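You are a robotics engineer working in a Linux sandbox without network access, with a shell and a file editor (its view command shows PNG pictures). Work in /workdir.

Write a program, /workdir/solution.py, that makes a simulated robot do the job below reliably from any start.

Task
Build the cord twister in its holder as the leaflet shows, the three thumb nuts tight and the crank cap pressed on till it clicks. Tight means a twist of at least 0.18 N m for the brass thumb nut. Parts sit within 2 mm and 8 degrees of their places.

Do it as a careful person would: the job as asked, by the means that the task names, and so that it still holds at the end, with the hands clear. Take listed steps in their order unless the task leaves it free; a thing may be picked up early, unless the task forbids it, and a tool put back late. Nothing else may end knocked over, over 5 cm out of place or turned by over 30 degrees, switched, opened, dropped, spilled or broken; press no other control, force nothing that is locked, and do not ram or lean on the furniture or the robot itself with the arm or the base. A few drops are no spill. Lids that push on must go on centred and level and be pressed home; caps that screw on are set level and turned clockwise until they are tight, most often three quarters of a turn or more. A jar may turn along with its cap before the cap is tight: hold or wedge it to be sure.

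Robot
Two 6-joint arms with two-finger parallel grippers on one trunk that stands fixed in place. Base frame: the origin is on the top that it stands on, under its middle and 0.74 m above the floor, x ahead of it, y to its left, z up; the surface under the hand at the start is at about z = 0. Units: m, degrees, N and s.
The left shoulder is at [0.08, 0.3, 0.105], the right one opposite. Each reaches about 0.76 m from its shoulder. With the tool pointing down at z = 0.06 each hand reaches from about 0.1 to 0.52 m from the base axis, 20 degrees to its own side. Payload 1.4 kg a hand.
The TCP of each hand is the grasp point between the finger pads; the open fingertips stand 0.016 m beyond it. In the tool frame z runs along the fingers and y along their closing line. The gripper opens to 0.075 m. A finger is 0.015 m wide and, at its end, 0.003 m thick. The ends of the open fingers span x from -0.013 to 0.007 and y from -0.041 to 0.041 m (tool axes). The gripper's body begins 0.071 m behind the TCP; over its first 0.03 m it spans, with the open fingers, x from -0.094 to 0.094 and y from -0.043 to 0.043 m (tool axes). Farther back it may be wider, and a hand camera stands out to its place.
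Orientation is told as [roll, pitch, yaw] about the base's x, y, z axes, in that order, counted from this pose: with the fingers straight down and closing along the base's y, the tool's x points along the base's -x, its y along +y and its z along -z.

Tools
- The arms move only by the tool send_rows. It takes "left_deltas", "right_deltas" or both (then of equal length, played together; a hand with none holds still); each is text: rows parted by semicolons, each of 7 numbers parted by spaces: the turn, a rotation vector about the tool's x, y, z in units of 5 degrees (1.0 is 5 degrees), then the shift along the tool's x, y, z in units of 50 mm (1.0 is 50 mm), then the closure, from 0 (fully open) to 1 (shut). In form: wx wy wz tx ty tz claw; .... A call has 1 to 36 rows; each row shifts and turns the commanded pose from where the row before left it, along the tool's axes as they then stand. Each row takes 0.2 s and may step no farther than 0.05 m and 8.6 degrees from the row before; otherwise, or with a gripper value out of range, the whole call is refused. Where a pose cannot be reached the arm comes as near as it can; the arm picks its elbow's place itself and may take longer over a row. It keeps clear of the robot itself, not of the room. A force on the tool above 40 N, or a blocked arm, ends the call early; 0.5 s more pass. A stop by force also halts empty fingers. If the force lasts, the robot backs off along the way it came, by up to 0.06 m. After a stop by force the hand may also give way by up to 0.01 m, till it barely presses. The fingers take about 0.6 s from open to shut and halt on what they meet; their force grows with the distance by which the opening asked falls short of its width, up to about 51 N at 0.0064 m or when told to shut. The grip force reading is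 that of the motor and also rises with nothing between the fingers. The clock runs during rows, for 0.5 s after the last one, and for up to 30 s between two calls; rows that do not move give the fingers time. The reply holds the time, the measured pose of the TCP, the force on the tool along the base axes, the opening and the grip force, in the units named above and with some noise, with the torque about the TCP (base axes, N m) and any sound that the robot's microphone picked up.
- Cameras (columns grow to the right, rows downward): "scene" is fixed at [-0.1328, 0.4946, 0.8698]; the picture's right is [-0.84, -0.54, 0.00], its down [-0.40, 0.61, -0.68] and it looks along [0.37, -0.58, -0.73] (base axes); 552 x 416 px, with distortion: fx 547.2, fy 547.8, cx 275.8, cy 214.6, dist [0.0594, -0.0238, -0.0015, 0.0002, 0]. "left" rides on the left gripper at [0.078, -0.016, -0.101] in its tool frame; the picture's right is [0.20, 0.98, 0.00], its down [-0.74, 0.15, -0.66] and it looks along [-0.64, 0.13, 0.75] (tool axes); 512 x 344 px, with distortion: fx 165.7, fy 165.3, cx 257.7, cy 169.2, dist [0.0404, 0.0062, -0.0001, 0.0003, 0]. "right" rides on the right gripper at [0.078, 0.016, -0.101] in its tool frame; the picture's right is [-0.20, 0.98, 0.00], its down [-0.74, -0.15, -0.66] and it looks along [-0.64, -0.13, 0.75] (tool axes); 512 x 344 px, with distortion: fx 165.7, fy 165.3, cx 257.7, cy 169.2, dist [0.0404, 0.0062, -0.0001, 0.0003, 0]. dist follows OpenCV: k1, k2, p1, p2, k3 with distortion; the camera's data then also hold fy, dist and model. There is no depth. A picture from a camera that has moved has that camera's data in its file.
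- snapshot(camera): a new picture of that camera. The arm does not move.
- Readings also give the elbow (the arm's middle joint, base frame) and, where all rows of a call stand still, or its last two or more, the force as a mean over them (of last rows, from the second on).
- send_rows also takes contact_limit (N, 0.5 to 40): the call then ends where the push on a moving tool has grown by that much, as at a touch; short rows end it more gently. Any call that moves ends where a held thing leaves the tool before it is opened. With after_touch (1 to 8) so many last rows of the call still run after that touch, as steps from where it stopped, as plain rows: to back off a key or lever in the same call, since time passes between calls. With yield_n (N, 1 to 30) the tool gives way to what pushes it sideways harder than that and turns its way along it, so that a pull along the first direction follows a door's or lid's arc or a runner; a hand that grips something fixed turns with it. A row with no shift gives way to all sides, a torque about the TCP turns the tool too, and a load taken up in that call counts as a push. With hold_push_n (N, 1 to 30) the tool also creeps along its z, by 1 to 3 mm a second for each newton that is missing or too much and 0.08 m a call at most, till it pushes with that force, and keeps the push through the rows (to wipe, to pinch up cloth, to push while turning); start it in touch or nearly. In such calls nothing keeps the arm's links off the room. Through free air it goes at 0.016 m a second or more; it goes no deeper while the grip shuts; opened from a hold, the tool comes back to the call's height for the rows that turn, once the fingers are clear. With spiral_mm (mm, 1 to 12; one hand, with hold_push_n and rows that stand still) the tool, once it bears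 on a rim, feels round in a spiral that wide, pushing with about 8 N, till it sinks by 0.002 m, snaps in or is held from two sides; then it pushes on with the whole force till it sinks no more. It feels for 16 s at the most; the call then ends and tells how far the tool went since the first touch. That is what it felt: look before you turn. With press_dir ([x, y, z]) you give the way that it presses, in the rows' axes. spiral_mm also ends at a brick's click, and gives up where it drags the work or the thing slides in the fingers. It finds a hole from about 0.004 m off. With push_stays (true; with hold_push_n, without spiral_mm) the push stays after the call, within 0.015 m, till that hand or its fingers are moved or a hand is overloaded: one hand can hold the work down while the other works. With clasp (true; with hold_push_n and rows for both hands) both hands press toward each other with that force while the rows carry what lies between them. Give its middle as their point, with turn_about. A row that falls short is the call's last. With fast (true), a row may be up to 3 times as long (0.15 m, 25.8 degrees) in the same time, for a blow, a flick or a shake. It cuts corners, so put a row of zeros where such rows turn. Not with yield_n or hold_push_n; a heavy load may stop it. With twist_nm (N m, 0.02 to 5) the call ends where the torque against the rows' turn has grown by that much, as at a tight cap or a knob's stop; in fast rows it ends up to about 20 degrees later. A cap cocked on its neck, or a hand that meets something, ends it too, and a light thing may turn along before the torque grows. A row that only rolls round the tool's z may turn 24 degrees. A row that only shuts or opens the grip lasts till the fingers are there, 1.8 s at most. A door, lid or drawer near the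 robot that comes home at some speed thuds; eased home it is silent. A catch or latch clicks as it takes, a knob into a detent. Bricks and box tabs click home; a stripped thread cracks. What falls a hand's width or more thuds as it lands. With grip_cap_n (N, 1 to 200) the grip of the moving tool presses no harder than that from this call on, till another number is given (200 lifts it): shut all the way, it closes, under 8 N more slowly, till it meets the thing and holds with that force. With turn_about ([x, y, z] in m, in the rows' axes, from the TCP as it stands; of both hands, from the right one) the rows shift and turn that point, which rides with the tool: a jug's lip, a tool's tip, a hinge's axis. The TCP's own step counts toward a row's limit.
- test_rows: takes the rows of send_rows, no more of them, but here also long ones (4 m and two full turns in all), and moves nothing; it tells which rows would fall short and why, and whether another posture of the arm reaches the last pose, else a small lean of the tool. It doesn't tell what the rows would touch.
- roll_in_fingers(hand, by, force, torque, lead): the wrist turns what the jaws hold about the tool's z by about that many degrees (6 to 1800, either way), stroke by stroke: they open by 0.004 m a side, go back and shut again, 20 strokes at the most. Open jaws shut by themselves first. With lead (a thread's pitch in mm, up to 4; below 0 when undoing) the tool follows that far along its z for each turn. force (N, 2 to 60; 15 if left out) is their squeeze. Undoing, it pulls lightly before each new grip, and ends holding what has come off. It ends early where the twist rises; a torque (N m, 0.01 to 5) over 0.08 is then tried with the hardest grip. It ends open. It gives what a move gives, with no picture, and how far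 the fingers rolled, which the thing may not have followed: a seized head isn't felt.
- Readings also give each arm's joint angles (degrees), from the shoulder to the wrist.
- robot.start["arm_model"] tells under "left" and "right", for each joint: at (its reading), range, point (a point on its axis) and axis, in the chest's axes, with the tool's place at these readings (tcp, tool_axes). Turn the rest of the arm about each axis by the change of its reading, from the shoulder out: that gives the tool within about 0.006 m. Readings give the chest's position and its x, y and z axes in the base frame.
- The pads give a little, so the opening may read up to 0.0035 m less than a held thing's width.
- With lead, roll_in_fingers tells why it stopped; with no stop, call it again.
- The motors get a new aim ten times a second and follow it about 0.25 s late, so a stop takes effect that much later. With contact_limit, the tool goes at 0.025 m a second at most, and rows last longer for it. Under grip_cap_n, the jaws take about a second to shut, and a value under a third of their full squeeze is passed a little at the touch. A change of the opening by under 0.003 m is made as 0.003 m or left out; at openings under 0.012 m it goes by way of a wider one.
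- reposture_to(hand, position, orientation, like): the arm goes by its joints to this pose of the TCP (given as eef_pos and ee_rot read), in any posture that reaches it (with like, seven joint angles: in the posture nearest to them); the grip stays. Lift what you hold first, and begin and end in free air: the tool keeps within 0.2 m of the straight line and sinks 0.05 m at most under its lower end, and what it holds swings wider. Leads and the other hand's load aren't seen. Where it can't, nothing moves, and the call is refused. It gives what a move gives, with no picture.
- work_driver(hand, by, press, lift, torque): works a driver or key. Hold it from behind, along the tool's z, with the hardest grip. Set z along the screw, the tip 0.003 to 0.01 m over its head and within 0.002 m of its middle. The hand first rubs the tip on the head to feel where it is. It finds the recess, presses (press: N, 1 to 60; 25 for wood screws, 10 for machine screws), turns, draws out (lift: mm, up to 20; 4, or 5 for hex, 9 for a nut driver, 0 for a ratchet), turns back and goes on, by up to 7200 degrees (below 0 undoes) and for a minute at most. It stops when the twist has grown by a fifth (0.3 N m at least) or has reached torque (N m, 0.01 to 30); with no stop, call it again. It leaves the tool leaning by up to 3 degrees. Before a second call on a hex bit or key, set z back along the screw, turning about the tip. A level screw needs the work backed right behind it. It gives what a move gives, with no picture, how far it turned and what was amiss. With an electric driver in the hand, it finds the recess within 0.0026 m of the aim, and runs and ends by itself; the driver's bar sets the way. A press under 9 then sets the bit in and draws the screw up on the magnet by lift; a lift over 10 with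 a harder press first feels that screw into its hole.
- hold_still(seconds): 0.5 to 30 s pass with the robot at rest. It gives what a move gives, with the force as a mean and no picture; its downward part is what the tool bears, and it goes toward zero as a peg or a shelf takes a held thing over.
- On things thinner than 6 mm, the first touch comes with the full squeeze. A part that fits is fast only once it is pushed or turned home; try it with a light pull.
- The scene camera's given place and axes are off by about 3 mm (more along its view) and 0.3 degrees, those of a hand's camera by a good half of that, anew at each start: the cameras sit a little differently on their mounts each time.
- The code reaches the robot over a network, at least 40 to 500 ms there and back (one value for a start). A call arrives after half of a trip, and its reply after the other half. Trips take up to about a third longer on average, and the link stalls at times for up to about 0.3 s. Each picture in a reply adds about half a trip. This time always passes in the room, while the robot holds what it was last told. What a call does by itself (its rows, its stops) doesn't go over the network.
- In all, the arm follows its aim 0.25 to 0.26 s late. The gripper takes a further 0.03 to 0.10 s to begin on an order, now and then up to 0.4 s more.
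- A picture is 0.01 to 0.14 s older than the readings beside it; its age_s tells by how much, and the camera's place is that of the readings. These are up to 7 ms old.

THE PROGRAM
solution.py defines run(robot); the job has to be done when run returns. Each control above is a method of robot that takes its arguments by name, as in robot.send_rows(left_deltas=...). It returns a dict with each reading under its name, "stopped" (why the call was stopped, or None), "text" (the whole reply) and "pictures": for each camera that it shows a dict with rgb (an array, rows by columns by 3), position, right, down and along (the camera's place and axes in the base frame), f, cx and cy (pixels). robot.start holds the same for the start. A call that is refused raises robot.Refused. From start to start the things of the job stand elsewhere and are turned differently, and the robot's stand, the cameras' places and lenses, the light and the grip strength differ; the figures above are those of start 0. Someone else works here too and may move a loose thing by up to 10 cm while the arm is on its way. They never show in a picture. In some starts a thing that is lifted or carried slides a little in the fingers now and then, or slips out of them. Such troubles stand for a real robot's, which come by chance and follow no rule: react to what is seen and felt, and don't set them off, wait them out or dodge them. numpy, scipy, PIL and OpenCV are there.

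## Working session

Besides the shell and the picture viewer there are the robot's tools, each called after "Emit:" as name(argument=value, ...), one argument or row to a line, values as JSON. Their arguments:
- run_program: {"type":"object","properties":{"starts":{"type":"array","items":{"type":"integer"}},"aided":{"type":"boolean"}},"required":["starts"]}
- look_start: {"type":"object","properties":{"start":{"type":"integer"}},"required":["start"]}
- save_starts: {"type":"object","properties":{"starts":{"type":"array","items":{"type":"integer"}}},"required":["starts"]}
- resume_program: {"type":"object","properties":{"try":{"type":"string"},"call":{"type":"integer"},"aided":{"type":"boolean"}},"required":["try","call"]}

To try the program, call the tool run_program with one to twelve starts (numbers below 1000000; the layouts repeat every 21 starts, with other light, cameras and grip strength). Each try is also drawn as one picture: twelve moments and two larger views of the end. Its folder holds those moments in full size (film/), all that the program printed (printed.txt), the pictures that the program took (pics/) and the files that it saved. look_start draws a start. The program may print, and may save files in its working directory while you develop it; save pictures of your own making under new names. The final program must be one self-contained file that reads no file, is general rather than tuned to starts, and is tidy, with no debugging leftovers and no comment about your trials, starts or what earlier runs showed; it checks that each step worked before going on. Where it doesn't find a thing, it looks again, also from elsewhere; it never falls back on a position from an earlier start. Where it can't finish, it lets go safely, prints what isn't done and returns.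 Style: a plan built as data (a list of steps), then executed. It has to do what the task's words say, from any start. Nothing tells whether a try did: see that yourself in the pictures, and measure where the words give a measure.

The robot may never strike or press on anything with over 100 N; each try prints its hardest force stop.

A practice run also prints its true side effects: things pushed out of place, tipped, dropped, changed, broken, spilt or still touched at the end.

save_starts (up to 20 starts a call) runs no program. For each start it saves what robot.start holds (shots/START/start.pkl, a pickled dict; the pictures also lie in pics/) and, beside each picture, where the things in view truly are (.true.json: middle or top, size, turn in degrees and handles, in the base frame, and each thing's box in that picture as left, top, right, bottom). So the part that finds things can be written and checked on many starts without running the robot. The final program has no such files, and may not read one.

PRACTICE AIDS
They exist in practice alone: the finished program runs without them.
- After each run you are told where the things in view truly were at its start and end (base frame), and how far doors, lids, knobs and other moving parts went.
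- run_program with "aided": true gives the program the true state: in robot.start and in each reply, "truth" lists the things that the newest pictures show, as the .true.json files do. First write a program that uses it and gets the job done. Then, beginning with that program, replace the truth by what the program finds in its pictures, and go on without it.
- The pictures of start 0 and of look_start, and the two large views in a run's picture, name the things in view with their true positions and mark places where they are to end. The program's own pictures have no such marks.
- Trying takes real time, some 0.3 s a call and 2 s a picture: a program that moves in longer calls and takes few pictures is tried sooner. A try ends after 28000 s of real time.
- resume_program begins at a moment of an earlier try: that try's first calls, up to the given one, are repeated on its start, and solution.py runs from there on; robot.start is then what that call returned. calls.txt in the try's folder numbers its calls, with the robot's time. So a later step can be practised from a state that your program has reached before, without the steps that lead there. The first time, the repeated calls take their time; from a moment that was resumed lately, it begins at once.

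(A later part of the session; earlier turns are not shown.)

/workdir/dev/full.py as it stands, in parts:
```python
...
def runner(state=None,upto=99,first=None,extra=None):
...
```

```bash
cd /workdir; cat dev/fake.py
```

```text
"dry runs without physics or pictures: python dev/fake.py BENCH[,BENCH..] seed drop_prob [v]"
import sys;sys.path.insert(0,'/workdir/dev')
from full import *
import types
class Fake:
    class Refused(Exception): pass
    def __init__(s,b,seed,drop,verbose):
        s.start=b.start; s.rng=np.random.default_rng(seed); s.drop=drop; s.t=0; s.n=0; s.v=verbose; s.b=b; s.notes=[]
        s.true=[Part(PADDLE,b.origin.copy())]+true_parts(b.truth,b.M); s.fixed=b.room+b.supports; s.home=b.origin.copy()
        s.S={a.side:dict(a=a,cmd=a.told_pose(PARKED[a.side]),op=.075,held=None,cap=200,fuse=None) for a in b.arms}
    def log(s,*a):
        if s.v or a[0] in('TROUBLE','HIT','DROP','FAILED','SHOVE'): print('%4d %5.0f'%(s.n,s.t),*a,flush=True)
    def solids(s,*wo): return np.array(sum((p.solids for p in s.true if p not in wo and not any(p is x['held'] for x in s.S.values())),s.fixed))
    def near(s,kind,p,r):
        c=[t for t in s.true if t.kind is kind and norm(t.heart-p)<r]; return min(c,key=lambda t:norm(t.heart-p)) if c else None
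    def fall(s,p):
        for k in range(300):
            if p.kind is PADDLE: R=axis_turn(2,s.rng.normal(0,.2))@p.frame[:3,:3]
            else: R=axis_turn(2,s.rng.uniform(0,7))@(axis_turn(0,90*DEG*s.rng.choice((0,0,1,-1))) if p.kind is CRANK else axis_turn(1,s.rng.choice(p.kind.rests)*DEG))
            xy=p.heart*(1,1,0)+s.rng.normal(0,.025+k*.0003,3)*(1,1,0); F=pose(R,xy-R@p.kind.heart); S=s.solids(p)
            top=.2-min(first_hits(S,xy+.2*UP,(xy-.8*UP)[None]).min(),.2) if s.rng.random()<.9 else .01*(signed_distance(S,xy+.005*UP).min()<0)
            F[2,3]+=top-place(F,p.kind.points)[:,2].min(); P=place(F,p.kind.points)
            if signed_distance(S,P).min()>-.5*MM and signed_distance(S,P[P[:,2]<top+MM]).min(1).max()<1.5*MM and xy[0]>.03 and top<.105: p.frame=F; return
    def send_rows(s,fast=False,grip_cap_n=None,**kw):
        (key,text),=kw.items(); side=key[:-7]; X=s.S[side]; a=X['a']; rows=np.array([r.split() for r in text.split(';')],float); s.n+=1; s.t+=.7; stopped=None; extra=''
        assert len(rows)<=36 and np.isfinite(rows).all() and norm(rows[:,:3]).max()*5<(25.8 if fast else 8.6) and norm(rows[:,3:6]).max()<1.001 and 0<=rows[:,6].min()<=rows[:,6].max()<=1
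        X['cap']=grip_cap_n or X['cap']; Q=[]
        for v in rows:
            s.t+=.2; c=X['cmd']@pose(turn(v[:3]*ROW_TURN),v[3:6]*ROW_SHIFT); q=a.told_joints(c)
            if not a.slack(q)>-3*DEG: extra='out of reach'; s.log('TROUBLE','reach',q/DEG); break
            X['cmd']=c; tool=a.true_pose(q); want=(1-v[6])*.075
            if X['held']: X['held'].frame=tool@X['rel']
            if X['held'] and want>X['op']:
                p=X['held']; X['held']=None; X['fuse']=None
                for seat in SEATS+(PADDLE_SEAT,):
                    F=min(seat.frames(s.home),key=lambda F:norm(difference(F,p.frame)))
                    if seat.kind is p.kind and norm((F-realigned(p.kind,F,p.frame))[:3,3]*(1,1,.4))<6*MM: p.frame=shifted(F,-5.5*MM*UP*(X['cap']<60 and p.kind is NUT)); break
                else:
                    if tilt_of(p.frame)>.02 or p.frame[2,3]<.05: p.frame=at_rest(p.kind,p.frame,s.solids(p))
            if not X['held'] and want<X['op'] and want==0:
                line=place(tool,np.array([[x,y,z] for y in np.arange(-X['op']/2,X['op']/2,.0005) for x in(-.005,0,.005) for z in(0,.005,.010,.014)]))
                for p in sorted(s.true,key=lambda p:-(signed_distance(p.solids,line).min(1)<0).sum()):
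                    y=place(inverse(tool),line[signed_distance(p.solids,line).min(1)<0])[:,1]
                    if len(y): X.update(held=p,rel=inverse(tool)@p.frame,op=np.ptp(y)-.001,from_=p.heart,fuse=s.rng.uniform(.04,.25) if s.rng.random()<s.drop else None); break
            if not X['held']: X['op']=want
            Q.append(q)
            if X['held'] and X['fuse'] and norm(X['held'].heart-X['from_'])>X['fuse']:
                p=X['held']; X.update(held=None,op=0,fuse=None); s.fall(p); s.log('DROP',desc(p)); stopped='stopped: the held thing left the tool'; break
        if X['held'] and X['held'].kind is CAP and X['held'].frame[2,3]<.123: extra+='\nheard: snap'
        if Q and len(rows)>1:
            S=s.solids(); room=a.clearance(np.array(Q),S,X['op'])
            if room.min()<-2.5*MM and not(X['held'] and len(rows)<20 and X['held'].heart[2]>.045):
                if X['op']==0 and not X['held']:
                    tip=place(tool,(0,0,.016)); p=min(s.true[1:],key=lambda p:norm(p.heart-tip)); way=unit((tool[:3,3]-a.true_pose(Q[0])[:3,3])*(1,1,0))
                    if norm((tool-a.true_pose(Q[0]))[:2,3])>.008 and norm(p.heart-tip)<.07: p.frame=at_rest(p.kind,shifted(p.frame,((tip-p.heart)@way+(p.kind.lead.span+4)*MM)*way),s.solids(p))
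                else: s.log('HIT',side,'%.1f'%(room.min()/MM),len(rows),X['held'] and sn(X['held'].kind),loc(tool[:3,3]))
        c=X['cmd']; eu=Rotation.from_matrix(c[:3,:3]@TOOL_DOWN).as_euler('xyz',degrees=True)
        return {'stopped':stopped,'text':extra,side+'_eef_pos':c[:3,3],side+'_ee_rot':eu,side+'_opening':X['op'],side+'_ft_torque':[0,0,.45 if X['cap']==46 else .06],side+'_finger_force':50}
W={}
def patch():
    def look(arm):
        W['r'].n+=1; v=View.__new__(View); v.arm=arm; v.q=arm.q; v.pose=arm.camera(arm.q); return v
    Arm.look=look; aim0=Arm.aim
    Arm.aim=lambda s,tool,push=(0,0,0),point=(0,0,0),twist=0:(aim0(s,tool,push,point),aim0(s,shifted(tool,np.clip(push,-1.2,0)*MM)))[1]
    ti=Handling.turn_in; me=Handling.mesh_in
    def mesh(s,seat): s.hover(20,12); s.lower(force=3)
    object.__setattr__(DRIVE_SEAT,'method',mesh)
    def fe(kind,frame,views,solids,tol,doubt=None):
        t=W['r'].near(kind,place(frame,kind.heart),.012); return (t.frame.copy() if t else frame),.8*bool(t),spread(.4,.5)
    sol.fit_edges=fe; sol.register=lambda *a:None; sol.tooth_phase=lambda *a:(0.,1.)
    sol.colour_overlap=lambda kind,F,*a:np.array([.9*bool(W['r'].near(kind,place(F[0],kind.heart),.004))])
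    sol.appraised=lambda kind,F,*a:Part(kind,*fe(kind,F,0,0,0)[:2]); sol.find_paddle=lambda *a:(W['r'].true[0].frame.copy(),1)
    def ident(colour,p,views,solids):
        c=[t for t in W['r'].true if t.kind.lead.colour==colour and norm(t.heart-p)<.025]
        if not c or not views: return Part([k for k in KINDS if k.lead.colour==colour][0],pose(position=p),0)
        t=min(c,key=lambda t:norm(t.heart-p)); return Part(t.kind,t.frame.copy(),.8)
    sol.identify=ident
    def search(b,views):
        r=W['r']
        for t in r.true[1:]:
            if t.kind in b.missing() and sum(angle_between(t.heart-v.eye,v.pose[:3,2])<.9 and norm(t.heart-v.eye)<.4 and in_sight(r.solids(t),v.eye,t.heart[None],.002)[0] for v in views)>1: b.admit(Part(t.kind,t.frame.copy(),.8))
    Bench.search=search
    def mv(m): return m and '%s %s c%.1f g%s o%d to %s t%d'%(desc(m.part),m.arm.side,m.cost,m.grip.width,m.opening/MM,loc(m.goal[:3,3]),tilt_of(m.goal)/DEG)
    def pl(s,o,x,t,*a):
        W['r'].log('PLAN',mv(o[0]) or 'NONE '+desc(s.part),'direct' if o[1] else 'relay','%.0fs'%t); W['r'].notes.append(sn(s.kind)[:2]+('%.0f'%o[0].cost+'r'*(not o[1]) if o[0] else 'X'))
    hook(Planner,'towards',pl)
    hook(Planner,'shove',lambda s,o,x,t:W['r'].log('SHOVE',desc(s.part),o and (o[0].side,o[2]/MM),'%.0fs'%t))
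    hook(Handling,'hold_aside',lambda s,o,x,t:W['r'].notes.append('LIFT'+s.arm.side[0]))
    hook(Handling,'screw_down',lambda s,o,x,t,a:W['r'].notes.append('%s%d'%(s.arm.side[0],a/DEG+.5)))
    sol.print=lambda *a:W['r'].log('TROUBLE',*a)
def dry(n,seed=0,drop=0,v=False):
    b=undump('/workdir/tmp/bench_%s.pkl'%n,views=False); b.__class__=Job; b.handling=b.lifted=None; b.pinion_phase=0; G['job']=b; r=W['r']=Fake(b,seed,drop,v); t0=time.process_time()
    for a in b.arms: a.robot=r; a.read=a.command
    b.parts=[b.paddle]+[Part(t.kind,t.frame.copy(),.8) for t in r.true[1:]]; ok=True
    for step in PLAN[2:]:
        r.log('STEP',step.name)
        try: carry_out(b,step)
        except Exception as e: ok=False; r.log('FAILED',step.name,e if isinstance(e,Unfinished) else traceback.format_exc()[-900:]); save(dict(job=types.SimpleNamespace(),true=r.true),'/workdir/tmp/fake_last.pkl'); b.give_up(); break
    print('==',n,seed,ok,len(r.true)-1,'t%d cpu%d'%(r.t,time.process_time()-t0),*r.notes,flush=True); return b,r
if __name__=='__main__':
    patch()
    for n in sys.argv[1].split(','): dry(n,int(sys.argv[2]),float(sys.argv[3]),len(sys.argv)>4)
```

```bash
cd /workdir; pkill -f dev/fake.py; cp -r src tmp/src_c8; cat > solution.py <<'E'
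import sys;sys.path.insert(0,'/workdir/dev')
from full import *
run=runner()
E
python -c "import solution"; free -m
```

```text
               total        used        free      shared  buff/cache   available
Mem:            3984         373        3487          13         349        3611
Swap:              0           0           0
```

Emit:
run_program(
  starts=[25,47,27,50,32,33,36,37,38,39,40,41],
  aided=true,
)

```text
start 25: the program ran to its end; ended at 462 s after 147 calls; force stops 0; side effects: tw paddle is still touched; picture: runs/041_start25/film.png
truly, at the start (base frame, m): brass bush middle [0.318, 0.118, 0.012], turned -167.0 degrees; pinion spindle middle [0.114, 0.06, 0.014], turned 167.0 degrees; spacer middle [0.19, -0.116, 0.014], turned 150.0 degrees; brass bush middle [0.421, 0.042, 0.012], turned 100.0 degrees; pinion spindle middle [0.185, 0.144, 0.01], turned -58.0 degrees; spacer middle [0.131, -0.368, 0.014], turned -34.0 degrees; brass bush middle [0.405, 0.174, 0.008], turned -23.0 degrees; spacer middle [0.33, -0.449, 0.007], turned 180.0 degrees; drive gear middle [0.47, -0.033, 0.044], turned 150.0 degrees; gear cover middle [0.443, -0.35, 0.018], turned -90.0 degrees; twister crank middle [0.198, -0.205, 0.026], turned -161.0 degrees; brass thumb nut middle [0.151, -0.427, 0.007], turned 59.0 degrees; brass thumb nut middle [0.448, -0.104, 0.009], turned 105.0 degrees; crank cap middle [0.492, -0.122, 0.007], turned -48.0 degrees; die bridge middle [0.368, 0.282, 0.022], turned 0.0 degrees; braiding die middle [0.424, 0.226, 0.02], turned -90.0 degrees
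truly, at the end (base frame, m): brass bush middle [0.318, 0.118, 0.012], turned -167.0 degrees; pinion spindle middle [0.114, 0.06, 0.014], turned 167.0 degrees; spacer middle [0.19, -0.116, 0.014], turned 150.0 degrees; brass bush middle [0.421, 0.042, 0.012], turned 100.0 degrees; spacer middle [0.131, -0.368, 0.014], turned -34.0 degrees; spacer middle [0.33, -0.449, 0.007], turned 180.0 degrees; drive gear middle [0.47, -0.033, 0.044], turned 150.0 degrees; gear cover middle [0.443, -0.35, 0.018], turned -90.0 degrees; twister crank middle [0.198, -0.205, 0.026], turned -161.0 degrees; brass thumb nut middle [0.151, -0.427, 0.007], turned 59.0 degrees; brass thumb nut middle [0.448, -0.104, 0.009], turned 105.0 degrees; brass thumb nut middle [0.314, -0.109, 0.017], turned -89.0 degrees; crank cap middle [0.492, -0.122, 0.007], turned -48.0 degrees; twister paddle middle [0.31, -0.594, 0.127], turned -122.0 degrees; flat box lid flap middle [0.29, -0.564, 0.002], turned to 0.0 degrees (shut 90.0, open 0.0); flat box lid middle [0.29, -0.651, 0.002], turned to 0.0 degrees (shut 90.0, open 0.0)
truly, parts that move: flat box lid flap turns from 90 (shut) to 0 (open) degrees: 0 at the start, 0 to 0 on the way, 0 at the end; flat box lid turns from 90 (shut) to 0 (open) degrees: 0 at the start, 0 to 0 on the way, 0 at the end; flat box left lid wing turns from 90 (shut) to 0 (open) degrees: 0 at the start, 0 to 0 on the way, 0 at the end; flat box right lid wing turns from 90 (shut) to 0 (open) degrees: 0 at the start, 0 to 0 on the way, 0 at the end
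FAILED at lift the paddle off parts under it

start 47: the program ran to its end; ended at 1754 s after 772 calls; force stops 0; side effects: none; picture: runs/041_start47/film.png
truly, at the start (base frame, m): brass bush middle [0.136, 0.114, 0.008], turned -114.0 degrees; pinion spindle middle [0.467, 0.247, 0.014], turned 178.0 degrees; spacer middle [0.153, -0.314, 0.014], turned -176.0 degrees; brass bush middle [0.495, -0.033, 0.008], turned 91.0 degrees; pinion spindle middle [0.434, 0.103, 0.018], turned -94.0 degrees; spacer middle [0.405, 0.024, 0.024], turned 46.0 degrees; brass bush middle [0.082, 0.012, 0.008], turned 56.0 degrees; pinion spindle middle [0.128, -0.044, 0.01], turned -73.0 degrees; spacer middle [0.298, -0.18, 0.022], turned -21.0 degrees; drive gear middle [0.486, 0.045, 0.04], turned -13.0 degrees; gear cover middle [0.443, -0.25, 0.018], turned -90.0 degrees; twister crank middle [0.183, -0.258, 0.02], turned -130.0 degrees; brass thumb nut middle [0.399, -0.147, 0.012], turned 9.0 degrees; brass thumb nut middle [0.08, -0.123, 0.007], turned -158.0 degrees; brass thumb nut middle [0.178, -0.136, 0.007], turned -157.0 degrees; braiding die middle [0.424, 0.326, 0.02], turned -90.0 degrees
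truly, at the end (base frame, m): pinion spindle middle [0.33, -0.024, 0.059], turned 81.0 degrees; pinion spindle middle [0.329, -0.087, 0.059], turned 175.0 degrees; spacer middle [0.373, -0.101, 0.073], turned 34.0 degrees; brass bush middle [0.33, -0.024, 0.059], turned -36.0 degrees; pinion spindle middle [0.383, -0.055, 0.059], turned 85.0 degrees; spacer middle [0.374, -0.01, 0.073], turned -161.0 degrees; drive gear middle [0.348, -0.055, 0.091], turned 101.0 degrees; gear cover middle [0.443, -0.25, 0.018], turned -90.0 degrees; twister crank middle [0.183, -0.258, 0.02], turned -130.0 degrees; brass thumb nut middle [0.368, 0.109, 0.057], turned -15.0 degrees; brass thumb nut middle [0.08, -0.123, 0.007], turned -158.0 degrees; brass thumb nut middle [0.178, -0.136, 0.007], turned -157.0 degrees; crank cap middle [0.364, 0.168, 0.051], turned -36.0 degrees; twister paddle middle [0.316, -0.055, 0.078], turned -90.0 degrees; cover board middle [0.371, -0.25, 0.01], turned -90.0 degrees; black thumb nut middle [0.268, 0.326, 0.015], turned -90.0 degrees
truly, parts that move: flat box lid flap turns from 90 (shut) to 0 (open) degrees: 0 at the start, 0 to 0 on the way, 0 at the end; flat box lid turns from 90 (shut) to 0 (open) degrees: 0 at the start, 0 to 0 on the way, 0 at the end; flat box left lid wing turns from 90 (shut) to 0 (open) degrees: 0 at the start, 0 to 0 on the way, 0 at the end
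FAILED at spacer 3

start 27: the program ran to its end; ended at 436 s after 162 calls; force stops 0; side effects: tw paddle is still touched; picture: runs/041_start27/film.png
truly, at the start (base frame, m): brass bush middle [0.139, 0.1, 0.008], turned 160.0 degrees; pinion spindle middle [0.153, 0.192, 0.014], turned 23.0 degrees; spacer middle [0.181, -0.041, 0.014], turned -111.0 degrees; brass bush middle [0.286, 0.038, 0.009], turned -123.0 degrees; pinion spindle middle [0.455, 0.07, 0.018], turned 97.0 degrees; brass bush middle [0.34, 0.04, 0.008], turned 19.0 degrees; pinion spindle middle [0.491, -0.099, 0.01], turned -28.0 degrees; spacer middle [0.115, -0.111, 0.014], turned -114.0 degrees; drive gear middle [0.316, 0.113, 0.038], turned 173.0 degrees; gear cover middle [0.443, -0.25, 0.018], turned -90.0 degrees; twister crank middle [0.286, -0.388, 0.02], turned 81.0 degrees; brass thumb nut middle [0.481, -0.02, 0.007], turned 18.0 degrees; brass thumb nut middle [0.151, 0.005, 0.007], turned 48.0 degrees; brass thumb nut middle [0.172, -0.146, 0.007], turned 15.0 degrees; crank cap middle [0.333, -0.015, 0.017], turned -112.0 degrees; braiding die middle [0.424, 0.326, 0.02], turned -90.0 degrees
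truly, at the end (base frame, m): brass bush middle [0.139, 0.1, 0.008], turned 160.0 degrees; pinion spindle middle [0.153, 0.192, 0.014], turned 23.0 degrees; spacer middle [0.181, -0.041, 0.014], turned -111.0 degrees; brass bush middle [0.286, 0.038, 0.009], turned -123.0 degrees; pinion spindle middle [0.455, 0.07, 0.018], turned 97.0 degrees; spacer middle [0.335, -0.093, 0.024], turned 64.0 degrees; brass bush middle [0.34, 0.04, 0.008], turned 19.0 degrees; pinion spindle middle [0.491, -0.099, 0.01], turned -28.0 degrees; spacer middle [0.115, -0.111, 0.014], turned -114.0 degrees; drive gear middle [0.316, 0.113, 0.038], turned 173.0 degrees; gear cover middle [0.443, -0.25, 0.018], turned -90.0 degrees; twister crank middle [0.286, -0.388, 0.02], turned 81.0 degrees; brass thumb nut middle [0.481, -0.02, 0.007], turned 18.0 degrees; brass thumb nut middle [0.151, 0.005, 0.007], turned 48.0 degrees; brass thumb nut middle [0.172, -0.146, 0.007], turned 15.0 degrees; crank cap middle [0.333, -0.015, 0.017], turned -112.0 degrees
truly, parts that move: flat box lid flap turns from 90 (shut) to 0 (open) degrees: 0 at the start, 0 to 0 on the way, 0 at the end; flat box left lid wing turns from 90 (shut) to 0 (open) degrees: 0 at the start, 0 to 0 on the way, 0 at the end
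FAILED at lift the paddle off parts under it

start 50: the program ran to its end; ended at 418 s after 147 calls; force stops 0; side effects: tw paddle is still touched; picture: runs/041_start50/film.png
truly, at the start (base frame, m): brass bush middle [0.407, 0.252, 0.008], turned 14.0 degrees; pinion spindle middle [0.155, 0.151, 0.014], turned 149.0 degrees; spacer middle [0.331, -0.15, 0.014], turned -72.0 degrees; brass bush middle [0.189, 0.089, 0.008], turned 177.0 degrees; pinion spindle middle [0.331, 0.163, 0.035], turned -175.0 degrees; spacer middle [0.476, -0.061, 0.014], turned -27.0 degrees; pinion spindle middle [0.492, 0.273, 0.014], turned -100.0 degrees; spacer middle [0.337, -0.208, 0.022], turned -92.0 degrees; drive gear middle [0.341, 0.255, 0.04], turned -82.0 degrees; gear cover middle [0.443, -0.25, 0.018], turned -90.0 degrees; twister crank middle [0.302, -0.356, 0.02], turned -6.0 degrees; brass thumb nut middle [0.158, 0.011, 0.007], turned -156.0 degrees; brass thumb nut middle [0.172, -0.173, 0.007], turned 77.0 degrees; brass thumb nut middle [0.446, -0.003, 0.011], turned 22.0 degrees; crank cap middle [0.323, -0.008, 0.017], turned 65.0 degrees; braiding die middle [0.424, 0.326, 0.02], turned -90.0 degrees
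truly, at the end (base frame, m): brass bush middle [0.407, 0.252, 0.008], turned 14.0 degrees; pinion spindle middle [0.155, 0.151, 0.014], turned 149.0 degrees; spacer middle [0.331, -0.15, 0.014], turned -72.0 degrees; brass bush middle [0.189, 0.089, 0.008], turned 177.0 degrees; pinion spindle middle [0.331, 0.163, 0.035], turned -175.0 degrees; spacer middle [0.476, -0.061, 0.014], turned -27.0 degrees; brass bush middle [0.241, 0.246, 0.008], turned -103.0 degrees; pinion spindle middle [0.492, 0.273, 0.014], turned -100.0 degrees; spacer middle [0.337, -0.208, 0.022], turned -92.0 degrees; drive gear middle [0.341, 0.255, 0.04], turned -82.0 degrees; gear cover middle [0.443, -0.25, 0.018], turned -90.0 degrees; twister crank middle [0.302, -0.356, 0.02], turned -6.0 degrees; brass thumb nut middle [0.158, 0.011, 0.007], turned -156.0 degrees; brass thumb nut middle [0.172, -0.173, 0.007], turned 77.0 degrees; brass thumb nut middle [0.446, -0.003, 0.011], turned 22.0 degrees; crank cap middle [0.323, -0.008, 0.017], turned 65.0 degrees
truly, parts that move: flat box lid flap turns from 90 (shut) to 0 (open) degrees: 0 at the start, 0 to 0 on the way, 0 at the end; flat box left lid wing turns from 90 (shut) to 0 (open) degrees: 0 at the start, 0 to 0 on the way, 0 at the end
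FAILED at lift the paddle off parts under it

start 32: the program ran to its end; ended at 2517 s after 1151 calls; force stops 0; side effects: tw bush0 is still touched; picture: runs/041_start32/film.png
truly, at the start (base frame, m): brass bush middle [0.187, 0.089, 0.008], turned -117.0 degrees; pinion spindle middle [0.129, 0.168, 0.014], turned -124.0 degrees; spacer middle [0.312, -0.054, 0.024], turned 52.0 degrees; brass bush middle [0.177, -0.217, 0.008], turned 89.0 degrees; pinion spindle middle [0.511, 0.098, 0.012], turned -48.0 degrees; spacer middle [0.158, 0.043, 0.014], turned -34.0 degrees; brass bush middle [0.21, 0.003, 0.008], turned 90.0 degrees; pinion spindle middle [0.497, -0.1, 0.01], turned -70.0 degrees; spacer middle [0.232, -0.135, 0.024], turned 69.0 degrees; drive gear middle [0.559, 0.238, 0.04], turned 88.0 degrees; gear cover middle [0.443, -0.25, 0.018], turned -90.0 degrees; twister crank middle [0.337, -0.219, 0.028], turned 93.0 degrees; brass thumb nut middle [0.331, -0.009, 0.017], turned 89.0 degrees; brass thumb nut middle [0.128, -0.088, 0.007], turned 28.0 degrees; brass thumb nut middle [0.158, -0.288, 0.007], turned -62.0 degrees; crank cap middle [0.302, -0.368, 0.007], turned -116.0 degrees
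truly, at the end (base frame, m): brass bush middle [0.326, -0.024, 0.065], turned -91.0 degrees; pinion spindle middle [0.129, 0.168, 0.014], turned -124.0 degrees; spacer middle [0.149, 0.083, 0.014], turned -23.0 degrees; brass bush middle [0.385, -0.055, 0.059], turned -86.0 degrees; pinion spindle middle [0.511, 0.098, 0.012], turned -48.0 degrees; spacer middle [0.158, 0.043, 0.014], turned -34.0 degrees; brass bush middle [0.21, 0.003, 0.008], turned 90.0 degrees; pinion spindle middle [0.17, -0.042, 0.014], turned -153.0 degrees; spacer middle [0.232, -0.135, 0.024], turned 69.0 degrees; drive gear middle [0.559, 0.238, 0.04], turned 88.0 degrees; gear cover middle [0.443, -0.25, 0.018], turned -90.0 degrees; twister crank middle [0.337, -0.219, 0.028], turned 93.0 degrees; brass thumb nut middle [0.363, 0.167, 0.051], turned 72.0 degrees; brass thumb nut middle [0.128, -0.088, 0.007], turned 28.0 degrees; brass thumb nut middle [0.158, -0.288, 0.007], turned -62.0 degrees; crank cap middle [0.302, -0.368, 0.007], turned -116.0 degrees
truly, parts that move: flat box lid turns from 90 (shut) to 0 (open) degrees: 0 at the start, 0 to 0 on the way, 0 at the end; flat box left lid wing turns from 90 (shut) to 0 (open) degrees: 0 at the start, 0 to 0 on the way, 0 at the end; flat box lid flap turns from 90 (shut) to 0 (open) degrees: 0 at the start, 0 to 0 on the way, 0 at the end
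FAILED at bush 2

start 33: the program ran to its end; ended at 415 s after 155 calls; force stops 0; side effects: tw paddle is still touched; picture: runs/041_start33/film.png
truly, at the start (base frame, m): brass bush middle [0.113, -0.102, 0.008], turned -123.0 degrees; pinion spindle middle [0.405, 0.152, 0.018], turned -6.0 degrees; spacer middle [0.499, -0.139, 0.014], turned 150.0 degrees; brass bush middle [0.124, 0.073, 0.008], turned -142.0 degrees; pinion spindle middle [0.184, 0.106, 0.014], turned -102.0 degrees; spacer middle [0.214, -0.219, 0.007], turned -102.0 degrees; brass bush middle [0.315, -0.008, 0.008], turned 42.0 degrees; pinion spindle middle [0.401, 0.022, 0.018], turned 145.0 degrees; spacer middle [0.155, -0.127, 0.014], turned -93.0 degrees; drive gear middle [0.468, 0.137, 0.044], turned -175.0 degrees; gear cover middle [0.443, -0.3, 0.018], turned -90.0 degrees; twister crank middle [0.393, -0.43, 0.02], turned 30.0 degrees; brass thumb nut middle [0.358, -0.145, 0.017], turned 62.0 degrees; brass thumb nut middle [0.268, -0.337, 0.015], turned -137.0 degrees; brass thumb nut middle [0.182, -0.35, 0.007], turned -80.0 degrees; crank cap middle [0.469, -0.021, 0.007], turned 35.0 degrees
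truly, at the end (base frame, m): brass bush middle [0.113, -0.102, 0.008], turned -123.0 degrees; pinion spindle middle [0.405, 0.152, 0.018], turned -6.0 degrees; spacer middle [0.499, -0.139, 0.014], turned 150.0 degrees; brass bush middle [0.124, 0.073, 0.008], turned -142.0 degrees; pinion spindle middle [0.184, 0.106, 0.014], turned -102.0 degrees; spacer middle [0.214, -0.219, 0.007], turned -102.0 degrees; brass bush middle [0.315, -0.008, 0.008], turned 42.0 degrees; pinion spindle middle [0.401, 0.022, 0.018], turned 145.0 degrees; spacer middle [0.155, -0.127, 0.014], turned -93.0 degrees; drive gear middle [0.468, 0.137, 0.044], turned -175.0 degrees; gear cover middle [0.443, -0.3, 0.018], turned -90.0 degrees; twister crank middle [0.393, -0.43, 0.02], turned 30.0 degrees; brass thumb nut middle [0.358, -0.145, 0.017], turned 62.0 degrees; brass thumb nut middle [0.268, -0.337, 0.015], turned -137.0 degrees; brass thumb nut middle [0.182, -0.35, 0.007], turned -80.0 degrees; crank cap middle [0.469, -0.021, 0.007], turned 35.0 degrees
truly, parts that move: flat box lid flap turns from 90 (shut) to 0 (open) degrees: 0 at the start, 0 to 0 on the way, 0 at the end; flat box left lid wing turns from 90 (shut) to 0 (open) degrees: 0 at the start, 0 to 0 on the way, 0 at the end
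FAILED at lift the paddle off parts under it

start 36: the program ran to its end; ended at 465 s after 156 calls; force stops 0; side effects: tw paddle is still touched; picture: runs/041_start36/film.png
truly, at the start (base frame, m): brass bush middle [0.141, -0.123, 0.008], turned -92.0 degrees; pinion spindle middle [0.121, 0.02, 0.014], turned 88.0 degrees; spacer middle [0.44, -0.261, 0.014], turned 150.0 degrees; brass bush middle [0.484, -0.157, 0.008], turned 106.0 degrees; pinion spindle middle [0.477, -0.024, 0.018], turned -31.0 degrees; spacer middle [0.145, -0.322, 0.014], turned 60.0 degrees; brass bush middle [0.289, 0.142, 0.008], turned 30.0 degrees; pinion spindle middle [0.109, -0.179, 0.01], turned 121.0 degrees; spacer middle [0.247, -0.349, 0.022], turned -137.0 degrees; drive gear middle [0.413, -0.045, 0.04], turned -99.0 degrees; gear cover middle [0.438, -0.445, 0.016], turned -7.0 degrees; twister crank middle [0.27, -0.471, 0.02], turned 149.0 degrees; brass thumb nut middle [0.497, -0.235, 0.007], turned -111.0 degrees; brass thumb nut middle [0.118, -0.366, 0.007], turned -176.0 degrees; brass thumb nut middle [0.321, -0.168, 0.017], turned 24.0 degrees; crank cap middle [0.182, -0.164, 0.007], turned 106.0 degrees
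truly, at the end (base frame, m): brass bush middle [0.141, -0.123, 0.008], turned -92.0 degrees; pinion spindle middle [0.121, 0.02, 0.014], turned 88.0 degrees; spacer middle [0.44, -0.261, 0.014], turned 150.0 degrees; brass bush middle [0.484, -0.157, 0.008], turned 106.0 degrees; pinion spindle middle [0.477, -0.024, 0.018], turned -31.0 degrees; brass bush middle [0.289, 0.142, 0.008], turned 30.0 degrees; pinion spindle middle [0.109, -0.179, 0.01], turned 121.0 degrees; spacer middle [0.247, -0.349, 0.022], turned -137.0 degrees; drive gear middle [0.413, -0.045, 0.04], turned -99.0 degrees; gear cover middle [0.438, -0.445, 0.016], turned -7.0 degrees; twister crank middle [0.27, -0.471, 0.02], turned 149.0 degrees; brass thumb nut middle [0.497, -0.235, 0.007], turned -111.0 degrees; brass thumb nut middle [0.118, -0.366, 0.007], turned -176.0 degrees; brass thumb nut middle [0.321, -0.168, 0.017], turned 24.0 degrees; crank cap middle [0.182, -0.164, 0.007], turned 106.0 degrees; twister paddle middle [0.312, -0.591, 0.127], turned -122.0 degrees
truly, parts that move: flat box lid flap turns from 90 (shut) to 0 (open) degrees: 0 at the start, 0 to 0 on the way, 0 at the end; flat box left lid wing turns from 90 (shut) to 0 (open) degrees: 0 at the start, 0 to 0 on the way, 0 at the end; flat box lid turns from 90 (shut) to 0 (open) degrees: 0 at the start, 0 to 0 on the way, 0 at the end; flat box right lid wing turns from 90 (shut) to 0 (open) degrees: 0 at the start, 0 to 0 on the way, 0 at the end
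FAILED at lift the paddle off parts under it

start 37: the program ran to its end; ended at 2128 s after 1288 calls; force stops 0; side effects: none; picture: runs/041_start37/film.png
truly, at the start (base frame, m): brass bush middle [0.182, 0.169, 0.008], turned 14.0 degrees; pinion spindle middle [0.137, 0.118, 0.014], turned 174.0 degrees; spacer middle [0.505, -0.128, 0.014], turned -36.0 degrees; brass bush middle [0.148, -0.158, 0.008], turned -179.0 degrees; pinion spindle middle [0.421, 0.125, 0.018], turned -12.0 degrees; spacer middle [0.121, -0.195, 0.014], turned 169.0 degrees; brass bush middle [0.463, -0.074, 0.008], turned -53.0 degrees; pinion spindle middle [0.31, 0.113, 0.018], turned 65.0 degrees; spacer middle [0.194, -0.337, 0.014], turned 153.0 degrees; drive gear middle [0.206, 0.075, 0.04], turned -103.0 degrees; gear cover middle [0.443, -0.35, 0.018], turned -90.0 degrees; twister crank middle [0.369, -0.467, 0.02], turned -14.0 degrees; brass thumb nut middle [0.497, -0.17, 0.007], turned 23.0 degrees; brass thumb nut middle [0.196, -0.078, 0.007], turned -106.0 degrees; brass thumb nut middle [0.165, -0.118, 0.007], turned 18.0 degrees; crank cap middle [0.305, -0.158, 0.017], turned 8.0 degrees
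truly, at the end (base frame, m): brass bush middle [0.384, -0.155, 0.059], turned 75.0 degrees; pinion spindle middle [0.077, 0.143, 0.01], turned -46.0 degrees; spacer middle [0.505, -0.128, 0.014], turned -36.0 degrees; brass bush middle [0.148, -0.158, 0.008], turned -179.0 degrees; pinion spindle middle [0.421, 0.125, 0.018], turned -12.0 degrees; spacer middle [0.121, -0.195, 0.014], turned 169.0 degrees; brass bush middle [0.106, -0.025, 0.008], turned 73.0 degrees; pinion spindle middle [0.31, 0.113, 0.018], turned 65.0 degrees; spacer middle [0.194, -0.337, 0.014], turned 153.0 degrees; drive gear middle [0.083, 0.114, 0.034], turned 28.0 degrees; gear cover middle [0.443, -0.35, 0.018], turned -90.0 degrees; twister crank middle [0.369, -0.467, 0.02], turned -14.0 degrees; brass thumb nut middle [0.497, -0.17, 0.007], turned 23.0 degrees; brass thumb nut middle [0.196, -0.078, 0.007], turned -106.0 degrees; brass thumb nut middle [0.165, -0.118, 0.007], turned 18.0 degrees; crank cap middle [0.305, -0.158, 0.017], turned 8.0 degrees
FAILED at bush 2

start 38: the program ran to its end; ended at 483 s after 174 calls; force stops 0; side effects: tw paddle is still touched; picture: runs/041_start38/film.png
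truly, at the start (base frame, m): brass bush middle [0.199, -0.178, 0.008], turned 40.0 degrees; pinion spindle middle [0.313, 0.297, 0.014], turned 72.0 degrees; spacer middle [0.466, -0.015, 0.014], turned -178.0 degrees; brass bush middle [0.497, 0.016, 0.008], turned 0.0 degrees; pinion spindle middle [0.311, 0.092, 0.018], turned -3.0 degrees; spacer middle [0.38, -0.359, 0.014], turned 124.0 degrees; brass bush middle [0.179, 0.039, 0.008], turned 56.0 degrees; pinion spindle middle [0.463, 0.259, 0.01], turned -16.0 degrees; spacer middle [0.191, -0.034, 0.014], turned 2.0 degrees; drive gear middle [0.103, 0.018, 0.04], turned -141.0 degrees; gear cover middle [0.443, -0.25, 0.018], turned -90.0 degrees; twister crank middle [0.152, -0.141, 0.02], turned 78.0 degrees; brass thumb nut middle [0.289, -0.164, 0.011], turned 155.0 degrees; brass thumb nut middle [0.257, -0.115, 0.017], turned -108.0 degrees; braiding die middle [0.424, 0.326, 0.02], turned -90.0 degrees; black thumb nut middle [0.338, 0.326, 0.015], turned -90.0 degrees
truly, at the end (base frame, m): brass bush middle [0.199, -0.178, 0.008], turned 40.0 degrees; pinion spindle middle [0.311, 0.092, 0.018], turned -3.0 degrees; spacer middle [0.38, -0.359, 0.014], turned 124.0 degrees; brass bush middle [0.179, 0.039, 0.008], turned 56.0 degrees; pinion spindle middle [0.463, 0.259, 0.01], turned -16.0 degrees; spacer middle [0.191, -0.034, 0.014], turned 2.0 degrees; drive gear middle [0.103, 0.018, 0.04], turned -141.0 degrees; gear cover middle [0.443, -0.25, 0.018], turned -90.0 degrees; twister crank middle [0.152, -0.141, 0.02], turned 78.0 degrees; brass thumb nut middle [0.289, -0.164, 0.011], turned 155.0 degrees; brass thumb nut middle [0.356, -0.074, 0.017], turned -116.0 degrees; brass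 thumb nut middle [0.257, -0.115, 0.017], turned -108.0 degrees; crank cap middle [0.294, -0.067, 0.017], turned -145.0 degrees; twister paddle middle [0.248, -0.588, 0.153], turned -166.0 degrees; flat box left lid wing middle [0.186, -0.549, 0.002], turned to 0.0 degrees (shut 90.0, open 0.0); flat box lid middle [0.29, -0.551, 0.002], turned to 0.0 degrees (shut 90.0, open 0.0)
truly, parts that move: flat box lid flap turns from 90 (shut) to 0 (open) degrees: 0 at the start, 0 to 0 on the way, 0 at the end; flat box left lid wing turns from 90 (shut) to 0 (open) degrees: 0 at the start, 0 to 0 on the way, 0 at the end; flat box lid turns from 90 (shut) to 0 (open) degrees: 0 at the start, 0 to 0 on the way, 0 at the end; flat box left back ear turns from 90 (shut) to 0 (open) degrees: 0 at the start, 0 to 0 on the way, 0 at the end; flat box right back ear turns from 90 (shut) to 0 (open) degrees: 0 at the start, 0 to 0 on the way, 0 at the end; flat box right lid wing turns from 90 (shut) to 0 (open) degrees: 0 at the start, 0 to 0 on the way, 0 at the end
FAILED at lift the paddle off parts under it

start 39: the program ran to its end; ended at 739 s after 234 calls; force stops 0; side effects: tw paddle is still touched; picture: runs/041_start39/film.png
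truly, at the start (base frame, m): brass bush middle [0.163, 0.114, 0.008], turned -5.0 degrees; pinion spindle middle [0.47, 0.27, 0.01], turned -85.0 degrees; brass bush middle [0.173, -0.106, 0.008], turned -103.0 degrees; pinion spindle middle [0.319, 0.061, 0.012], turned 28.0 degrees; spacer middle [0.197, -0.357, 0.014], turned 132.0 degrees; brass bush middle [0.142, -0.211, 0.008], turned 31.0 degrees; pinion spindle middle [0.14, -0.04, 0.01], turned 106.0 degrees; spacer middle [0.237, -0.261, 0.022], turned 91.0 degrees; drive gear middle [0.522, 0.243, 0.04], turned 51.0 degrees; gear cover middle [0.443, -0.25, 0.018], turned -90.0 degrees; twister crank middle [0.149, -0.288, 0.02], turned -90.0 degrees; brass thumb nut middle [0.494, -0.08, 0.007], turned 82.0 degrees; brass thumb nut middle [0.232, -0.16, 0.009], turned -44.0 degrees; crank cap middle [0.394, -0.35, 0.007], turned 25.0 degrees; braiding die middle [0.424, 0.326, 0.02], turned -90.0 degrees; black thumb nut middle [0.338, 0.326, 0.015], turned -90.0 degrees
truly, at the end (base frame, m): brass bush middle [0.163, 0.114, 0.008], turned -5.0 degrees; pinion spindle middle [0.47, 0.27, 0.01], turned -85.0 degrees; spacer middle [0.386, -0.064, 0.024], turned 20.0 degrees; brass bush middle [0.173, -0.106, 0.008], turned -103.0 degrees; pinion spindle middle [0.319, 0.061, 0.012], turned 28.0 degrees; spacer middle [0.132, -0.342, 0.014], turned 132.0 degrees; brass bush middle [0.142, -0.211, 0.008], turned 31.0 degrees; pinion spindle middle [0.14, -0.04, 0.01], turned 106.0 degrees; spacer middle [0.237, -0.261, 0.022], turned 91.0 degrees; drive gear middle [0.522, 0.243, 0.04], turned 51.0 degrees; gear cover middle [0.443, -0.25, 0.018], turned -90.0 degrees; twister crank middle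 [0.149, -0.288, 0.02], turned -90.0 degrees; brass thumb nut middle [0.334, -0.044, 0.017], turned 31.0 degrees; brass thumb nut middle [0.494, -0.08, 0.007], turned 82.0 degrees; brass thumb nut middle [0.232, -0.16, 0.009], turned -44.0 degrees; crank cap middle [0.394, -0.35, 0.007], turned 25.0 degrees
truly, parts that move: flat box lid flap turns from 90 (shut) to 0 (open) degrees: 0 at the start, 0 to 0 on the way, 0 at the end; flat box left lid wing turns from 90 (shut) to 0 (open) degrees: 0 at the start, 0 to 0 on the way, 0 at the end; flat box lid turns from 90 (shut) to 0 (open) degrees: 0 at the start, 0 to 0 on the way, 0 at the end; flat box left back ear turns from 90 (shut) to 0 (open) degrees: 0 at the start, 0 to 0 on the way, 0 at the end; flat box right back ear turns from 90 (shut) to 0 (open) degrees: 0 at the start, 0 to 0 on the way, 0 at the end; flat box right lid wing turns from 90 (shut) to 0 (open) degrees: 0 at the start, 0 to 0 on the way, 0 at the end
FAILED at lift the paddle off parts under it

start 40: the program ran to its end; ended at 1235 s after 340 calls; force stops 0; side effects: tw paddle is still touched; picture: runs/041_start40/film.png
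truly, at the start (base frame, m): brass bush middle [0.152, 0.048, 0.008], turned -47.0 degrees; pinion spindle middle [0.165, -0.098, 0.014], turned -107.0 degrees; spacer middle [0.233, -0.329, 0.022], turned 9.0 degrees; brass bush middle [0.104, -0.046, 0.008], turned 153.0 degrees; pinion spindle middle [0.173, 0.181, 0.01], turned -65.0 degrees; brass bush middle [0.537, 0.136, 0.008], turned 117.0 degrees; pinion spindle middle [0.436, 0.102, 0.018], turned 65.0 degrees; spacer middle [0.49, -0.216, 0.014], turned 124.0 degrees; drive gear middle [0.452, -0.005, 0.044], turned -94.0 degrees; gear cover middle [0.443, -0.35, 0.018], turned -90.0 degrees; twister crank middle [0.109, -0.159, 0.02], turned 161.0 degrees; brass thumb nut middle [0.483, -0.141, 0.007], turned 42.0 degrees; brass thumb nut middle [0.191, -0.2, 0.007], turned 1.0 degrees; die bridge middle [0.368, 0.282, 0.022], turned 0.0 degrees; bridge board middle [0.368, 0.255, 0.009], turned -90.0 degrees; braiding die middle [0.424, 0.226, 0.02], turned -90.0 degrees
truly, at the end (base frame, m): brass bush middle [0.152, 0.048, 0.008], turned -47.0 degrees; pinion spindle middle [0.165, -0.098, 0.014], turned -107.0 degrees; spacer middle [0.233, -0.329, 0.022], turned 9.0 degrees; brass bush middle [0.104, -0.046, 0.008], turned 153.0 degrees; spacer middle [0.573, -0.428, 0.014], turned -155.0 degrees; brass bush middle [0.537, 0.136, 0.008], turned 117.0 degrees; pinion spindle middle [0.436, 0.102, 0.018], turned 65.0 degrees; spacer middle [0.49, -0.216, 0.014], turned 124.0 degrees; drive gear middle [0.452, -0.005, 0.044], turned -94.0 degrees; gear cover middle [0.443, -0.35, 0.018], turned -90.0 degrees; twister crank middle [0.109, -0.159, 0.02], turned 161.0 degrees; brass thumb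 nut middle [0.352, -0.146, 0.017], turned -80.0 degrees; brass thumb nut middle [0.483, -0.141, 0.007], turned 42.0 degrees; brass thumb nut middle [0.191, -0.2, 0.007], turned 1.0 degrees; crank cap middle [0.395, -0.111, 0.017], turned 51.0 degrees; twister paddle middle [0.322, -0.585, 0.128], turned -120.0 degrees
truly, parts that move: flat box lid flap turns from 90 (shut) to 0 (open) degrees: 0 at the start, 0 to 0 on the way, 0 at the end; flat box left lid wing turns from 90 (shut) to 0 (open) degrees: 0 at the start, 0 to 0 on the way, 0 at the end; flat box lid turns from 90 (shut) to 0 (open) degrees: 0 at the start, 0 to 0 on the way, 0 at the end; flat box right lid wing turns from 90 (shut) to 0 (open) degrees: 0 at the start, 0 to 0 on the way, 0 at the end
FAILED at lift the paddle off parts under it

start 41: the program ran to its end; ended at 1213 s after 371 calls; force stops 0; side effects: tw paddle is still touched; picture: runs/041_start41/film.png
truly, at the start (base frame, m): brass bush middle [0.075, 0.112, 0.008], turned -98.0 degrees; pinion spindle middle [0.333, 0.103, 0.035], turned -51.0 degrees; brass bush middle [0.501, -0.076, 0.008], turned 129.0 degrees; pinion spindle middle [0.184, 0.165, 0.014], turned 174.0 degrees; spacer middle [0.146, -0.078, 0.014], turned 68.0 degrees; pinion spindle middle [0.487, 0.079, 0.018], turned -91.0 degrees; spacer middle [0.323, -0.362, 0.014], turned -11.0 degrees; drive gear middle [0.442, 0.212, 0.044], turned -60.0 degrees; gear cover middle [0.426, -0.227, 0.018], turned -91.0 degrees; twister crank middle [0.141, -0.004, 0.02], turned 128.0 degrees; brass thumb nut middle [0.329, 0.014, 0.017], turned -170.0 degrees; brass thumb nut middle [0.246, -0.151, 0.015], turned 76.0 degrees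; brass thumb nut middle [0.273, -0.244, 0.015], turned -61.0 degrees; crank cap middle [0.063, -0.159, 0.007], turned 173.0 degrees; braiding die middle [0.424, 0.326, 0.02], turned -90.0 degrees; black thumb nut middle [0.338, 0.326, 0.015], turned -90.0 degrees
truly, at the end (base frame, m): brass bush middle [0.075, 0.112, 0.008], turned -98.0 degrees; pinion spindle middle [0.333, 0.103, 0.035], turned -51.0 degrees; spacer middle [0.384, -0.022, 0.024], turned 179.0 degrees; brass bush middle [0.501, -0.076, 0.008], turned 129.0 degrees; spacer middle [0.146, -0.078, 0.014], turned 68.0 degrees; brass bush middle [0.29, 0.254, 0.008], turned 62.0 degrees; pinion spindle middle [0.487, 0.079, 0.018], turned -91.0 degrees; spacer middle [0.323, -0.362, 0.014], turned -11.0 degrees; drive gear middle [0.442, 0.212, 0.044], turned -60.0 degrees; gear cover middle [0.426, -0.227, 0.018], turned -91.0 degrees; twister crank middle [0.141, -0.004, 0.02], turned 128.0 degrees; brass thumb nut middle [0.329, 0.014, 0.017], turned -170.0 degrees; brass thumb nut middle [0.246, -0.151, 0.015], turned 76.0 degrees; brass thumb nut middle [0.273, -0.244, 0.015], turned -61.0 degrees; crank cap middle [0.063, -0.159, 0.007], turned 173.0 degrees; twister paddle middle [0.321, -0.413, 0.145], turned -164.0 degrees
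truly, parts that move: flat box lid flap turns from 90 (shut) to 0 (open) degrees: 0 at the start, 0 to 0 on the way, 0 at the end; flat box left lid wing turns from 90 (shut) to 0 (open) degrees: 0 at the start, 0 to 0 on the way, 0 at the end; flat box left back ear turns from 90 (shut) to 0 (open) degrees: 0 at the start, 0 to 0 on the way, 0 at the end; flat box right lid wing turns from 90 (shut) to 0 (open) degrees: 0 at the start, 0 to 0 on the way, 0 at the end; flat box right back ear turns from 90 (shut) to 0 (open) degrees: 0 at the start, 0 to 0 on the way, 0 at the end; flat box lid turns from 90 (shut) to 0 (open) degrees: 0 at the start, 0 to 0 on the way, 0 at the end
FAILED at lift the paddle off parts under it
```

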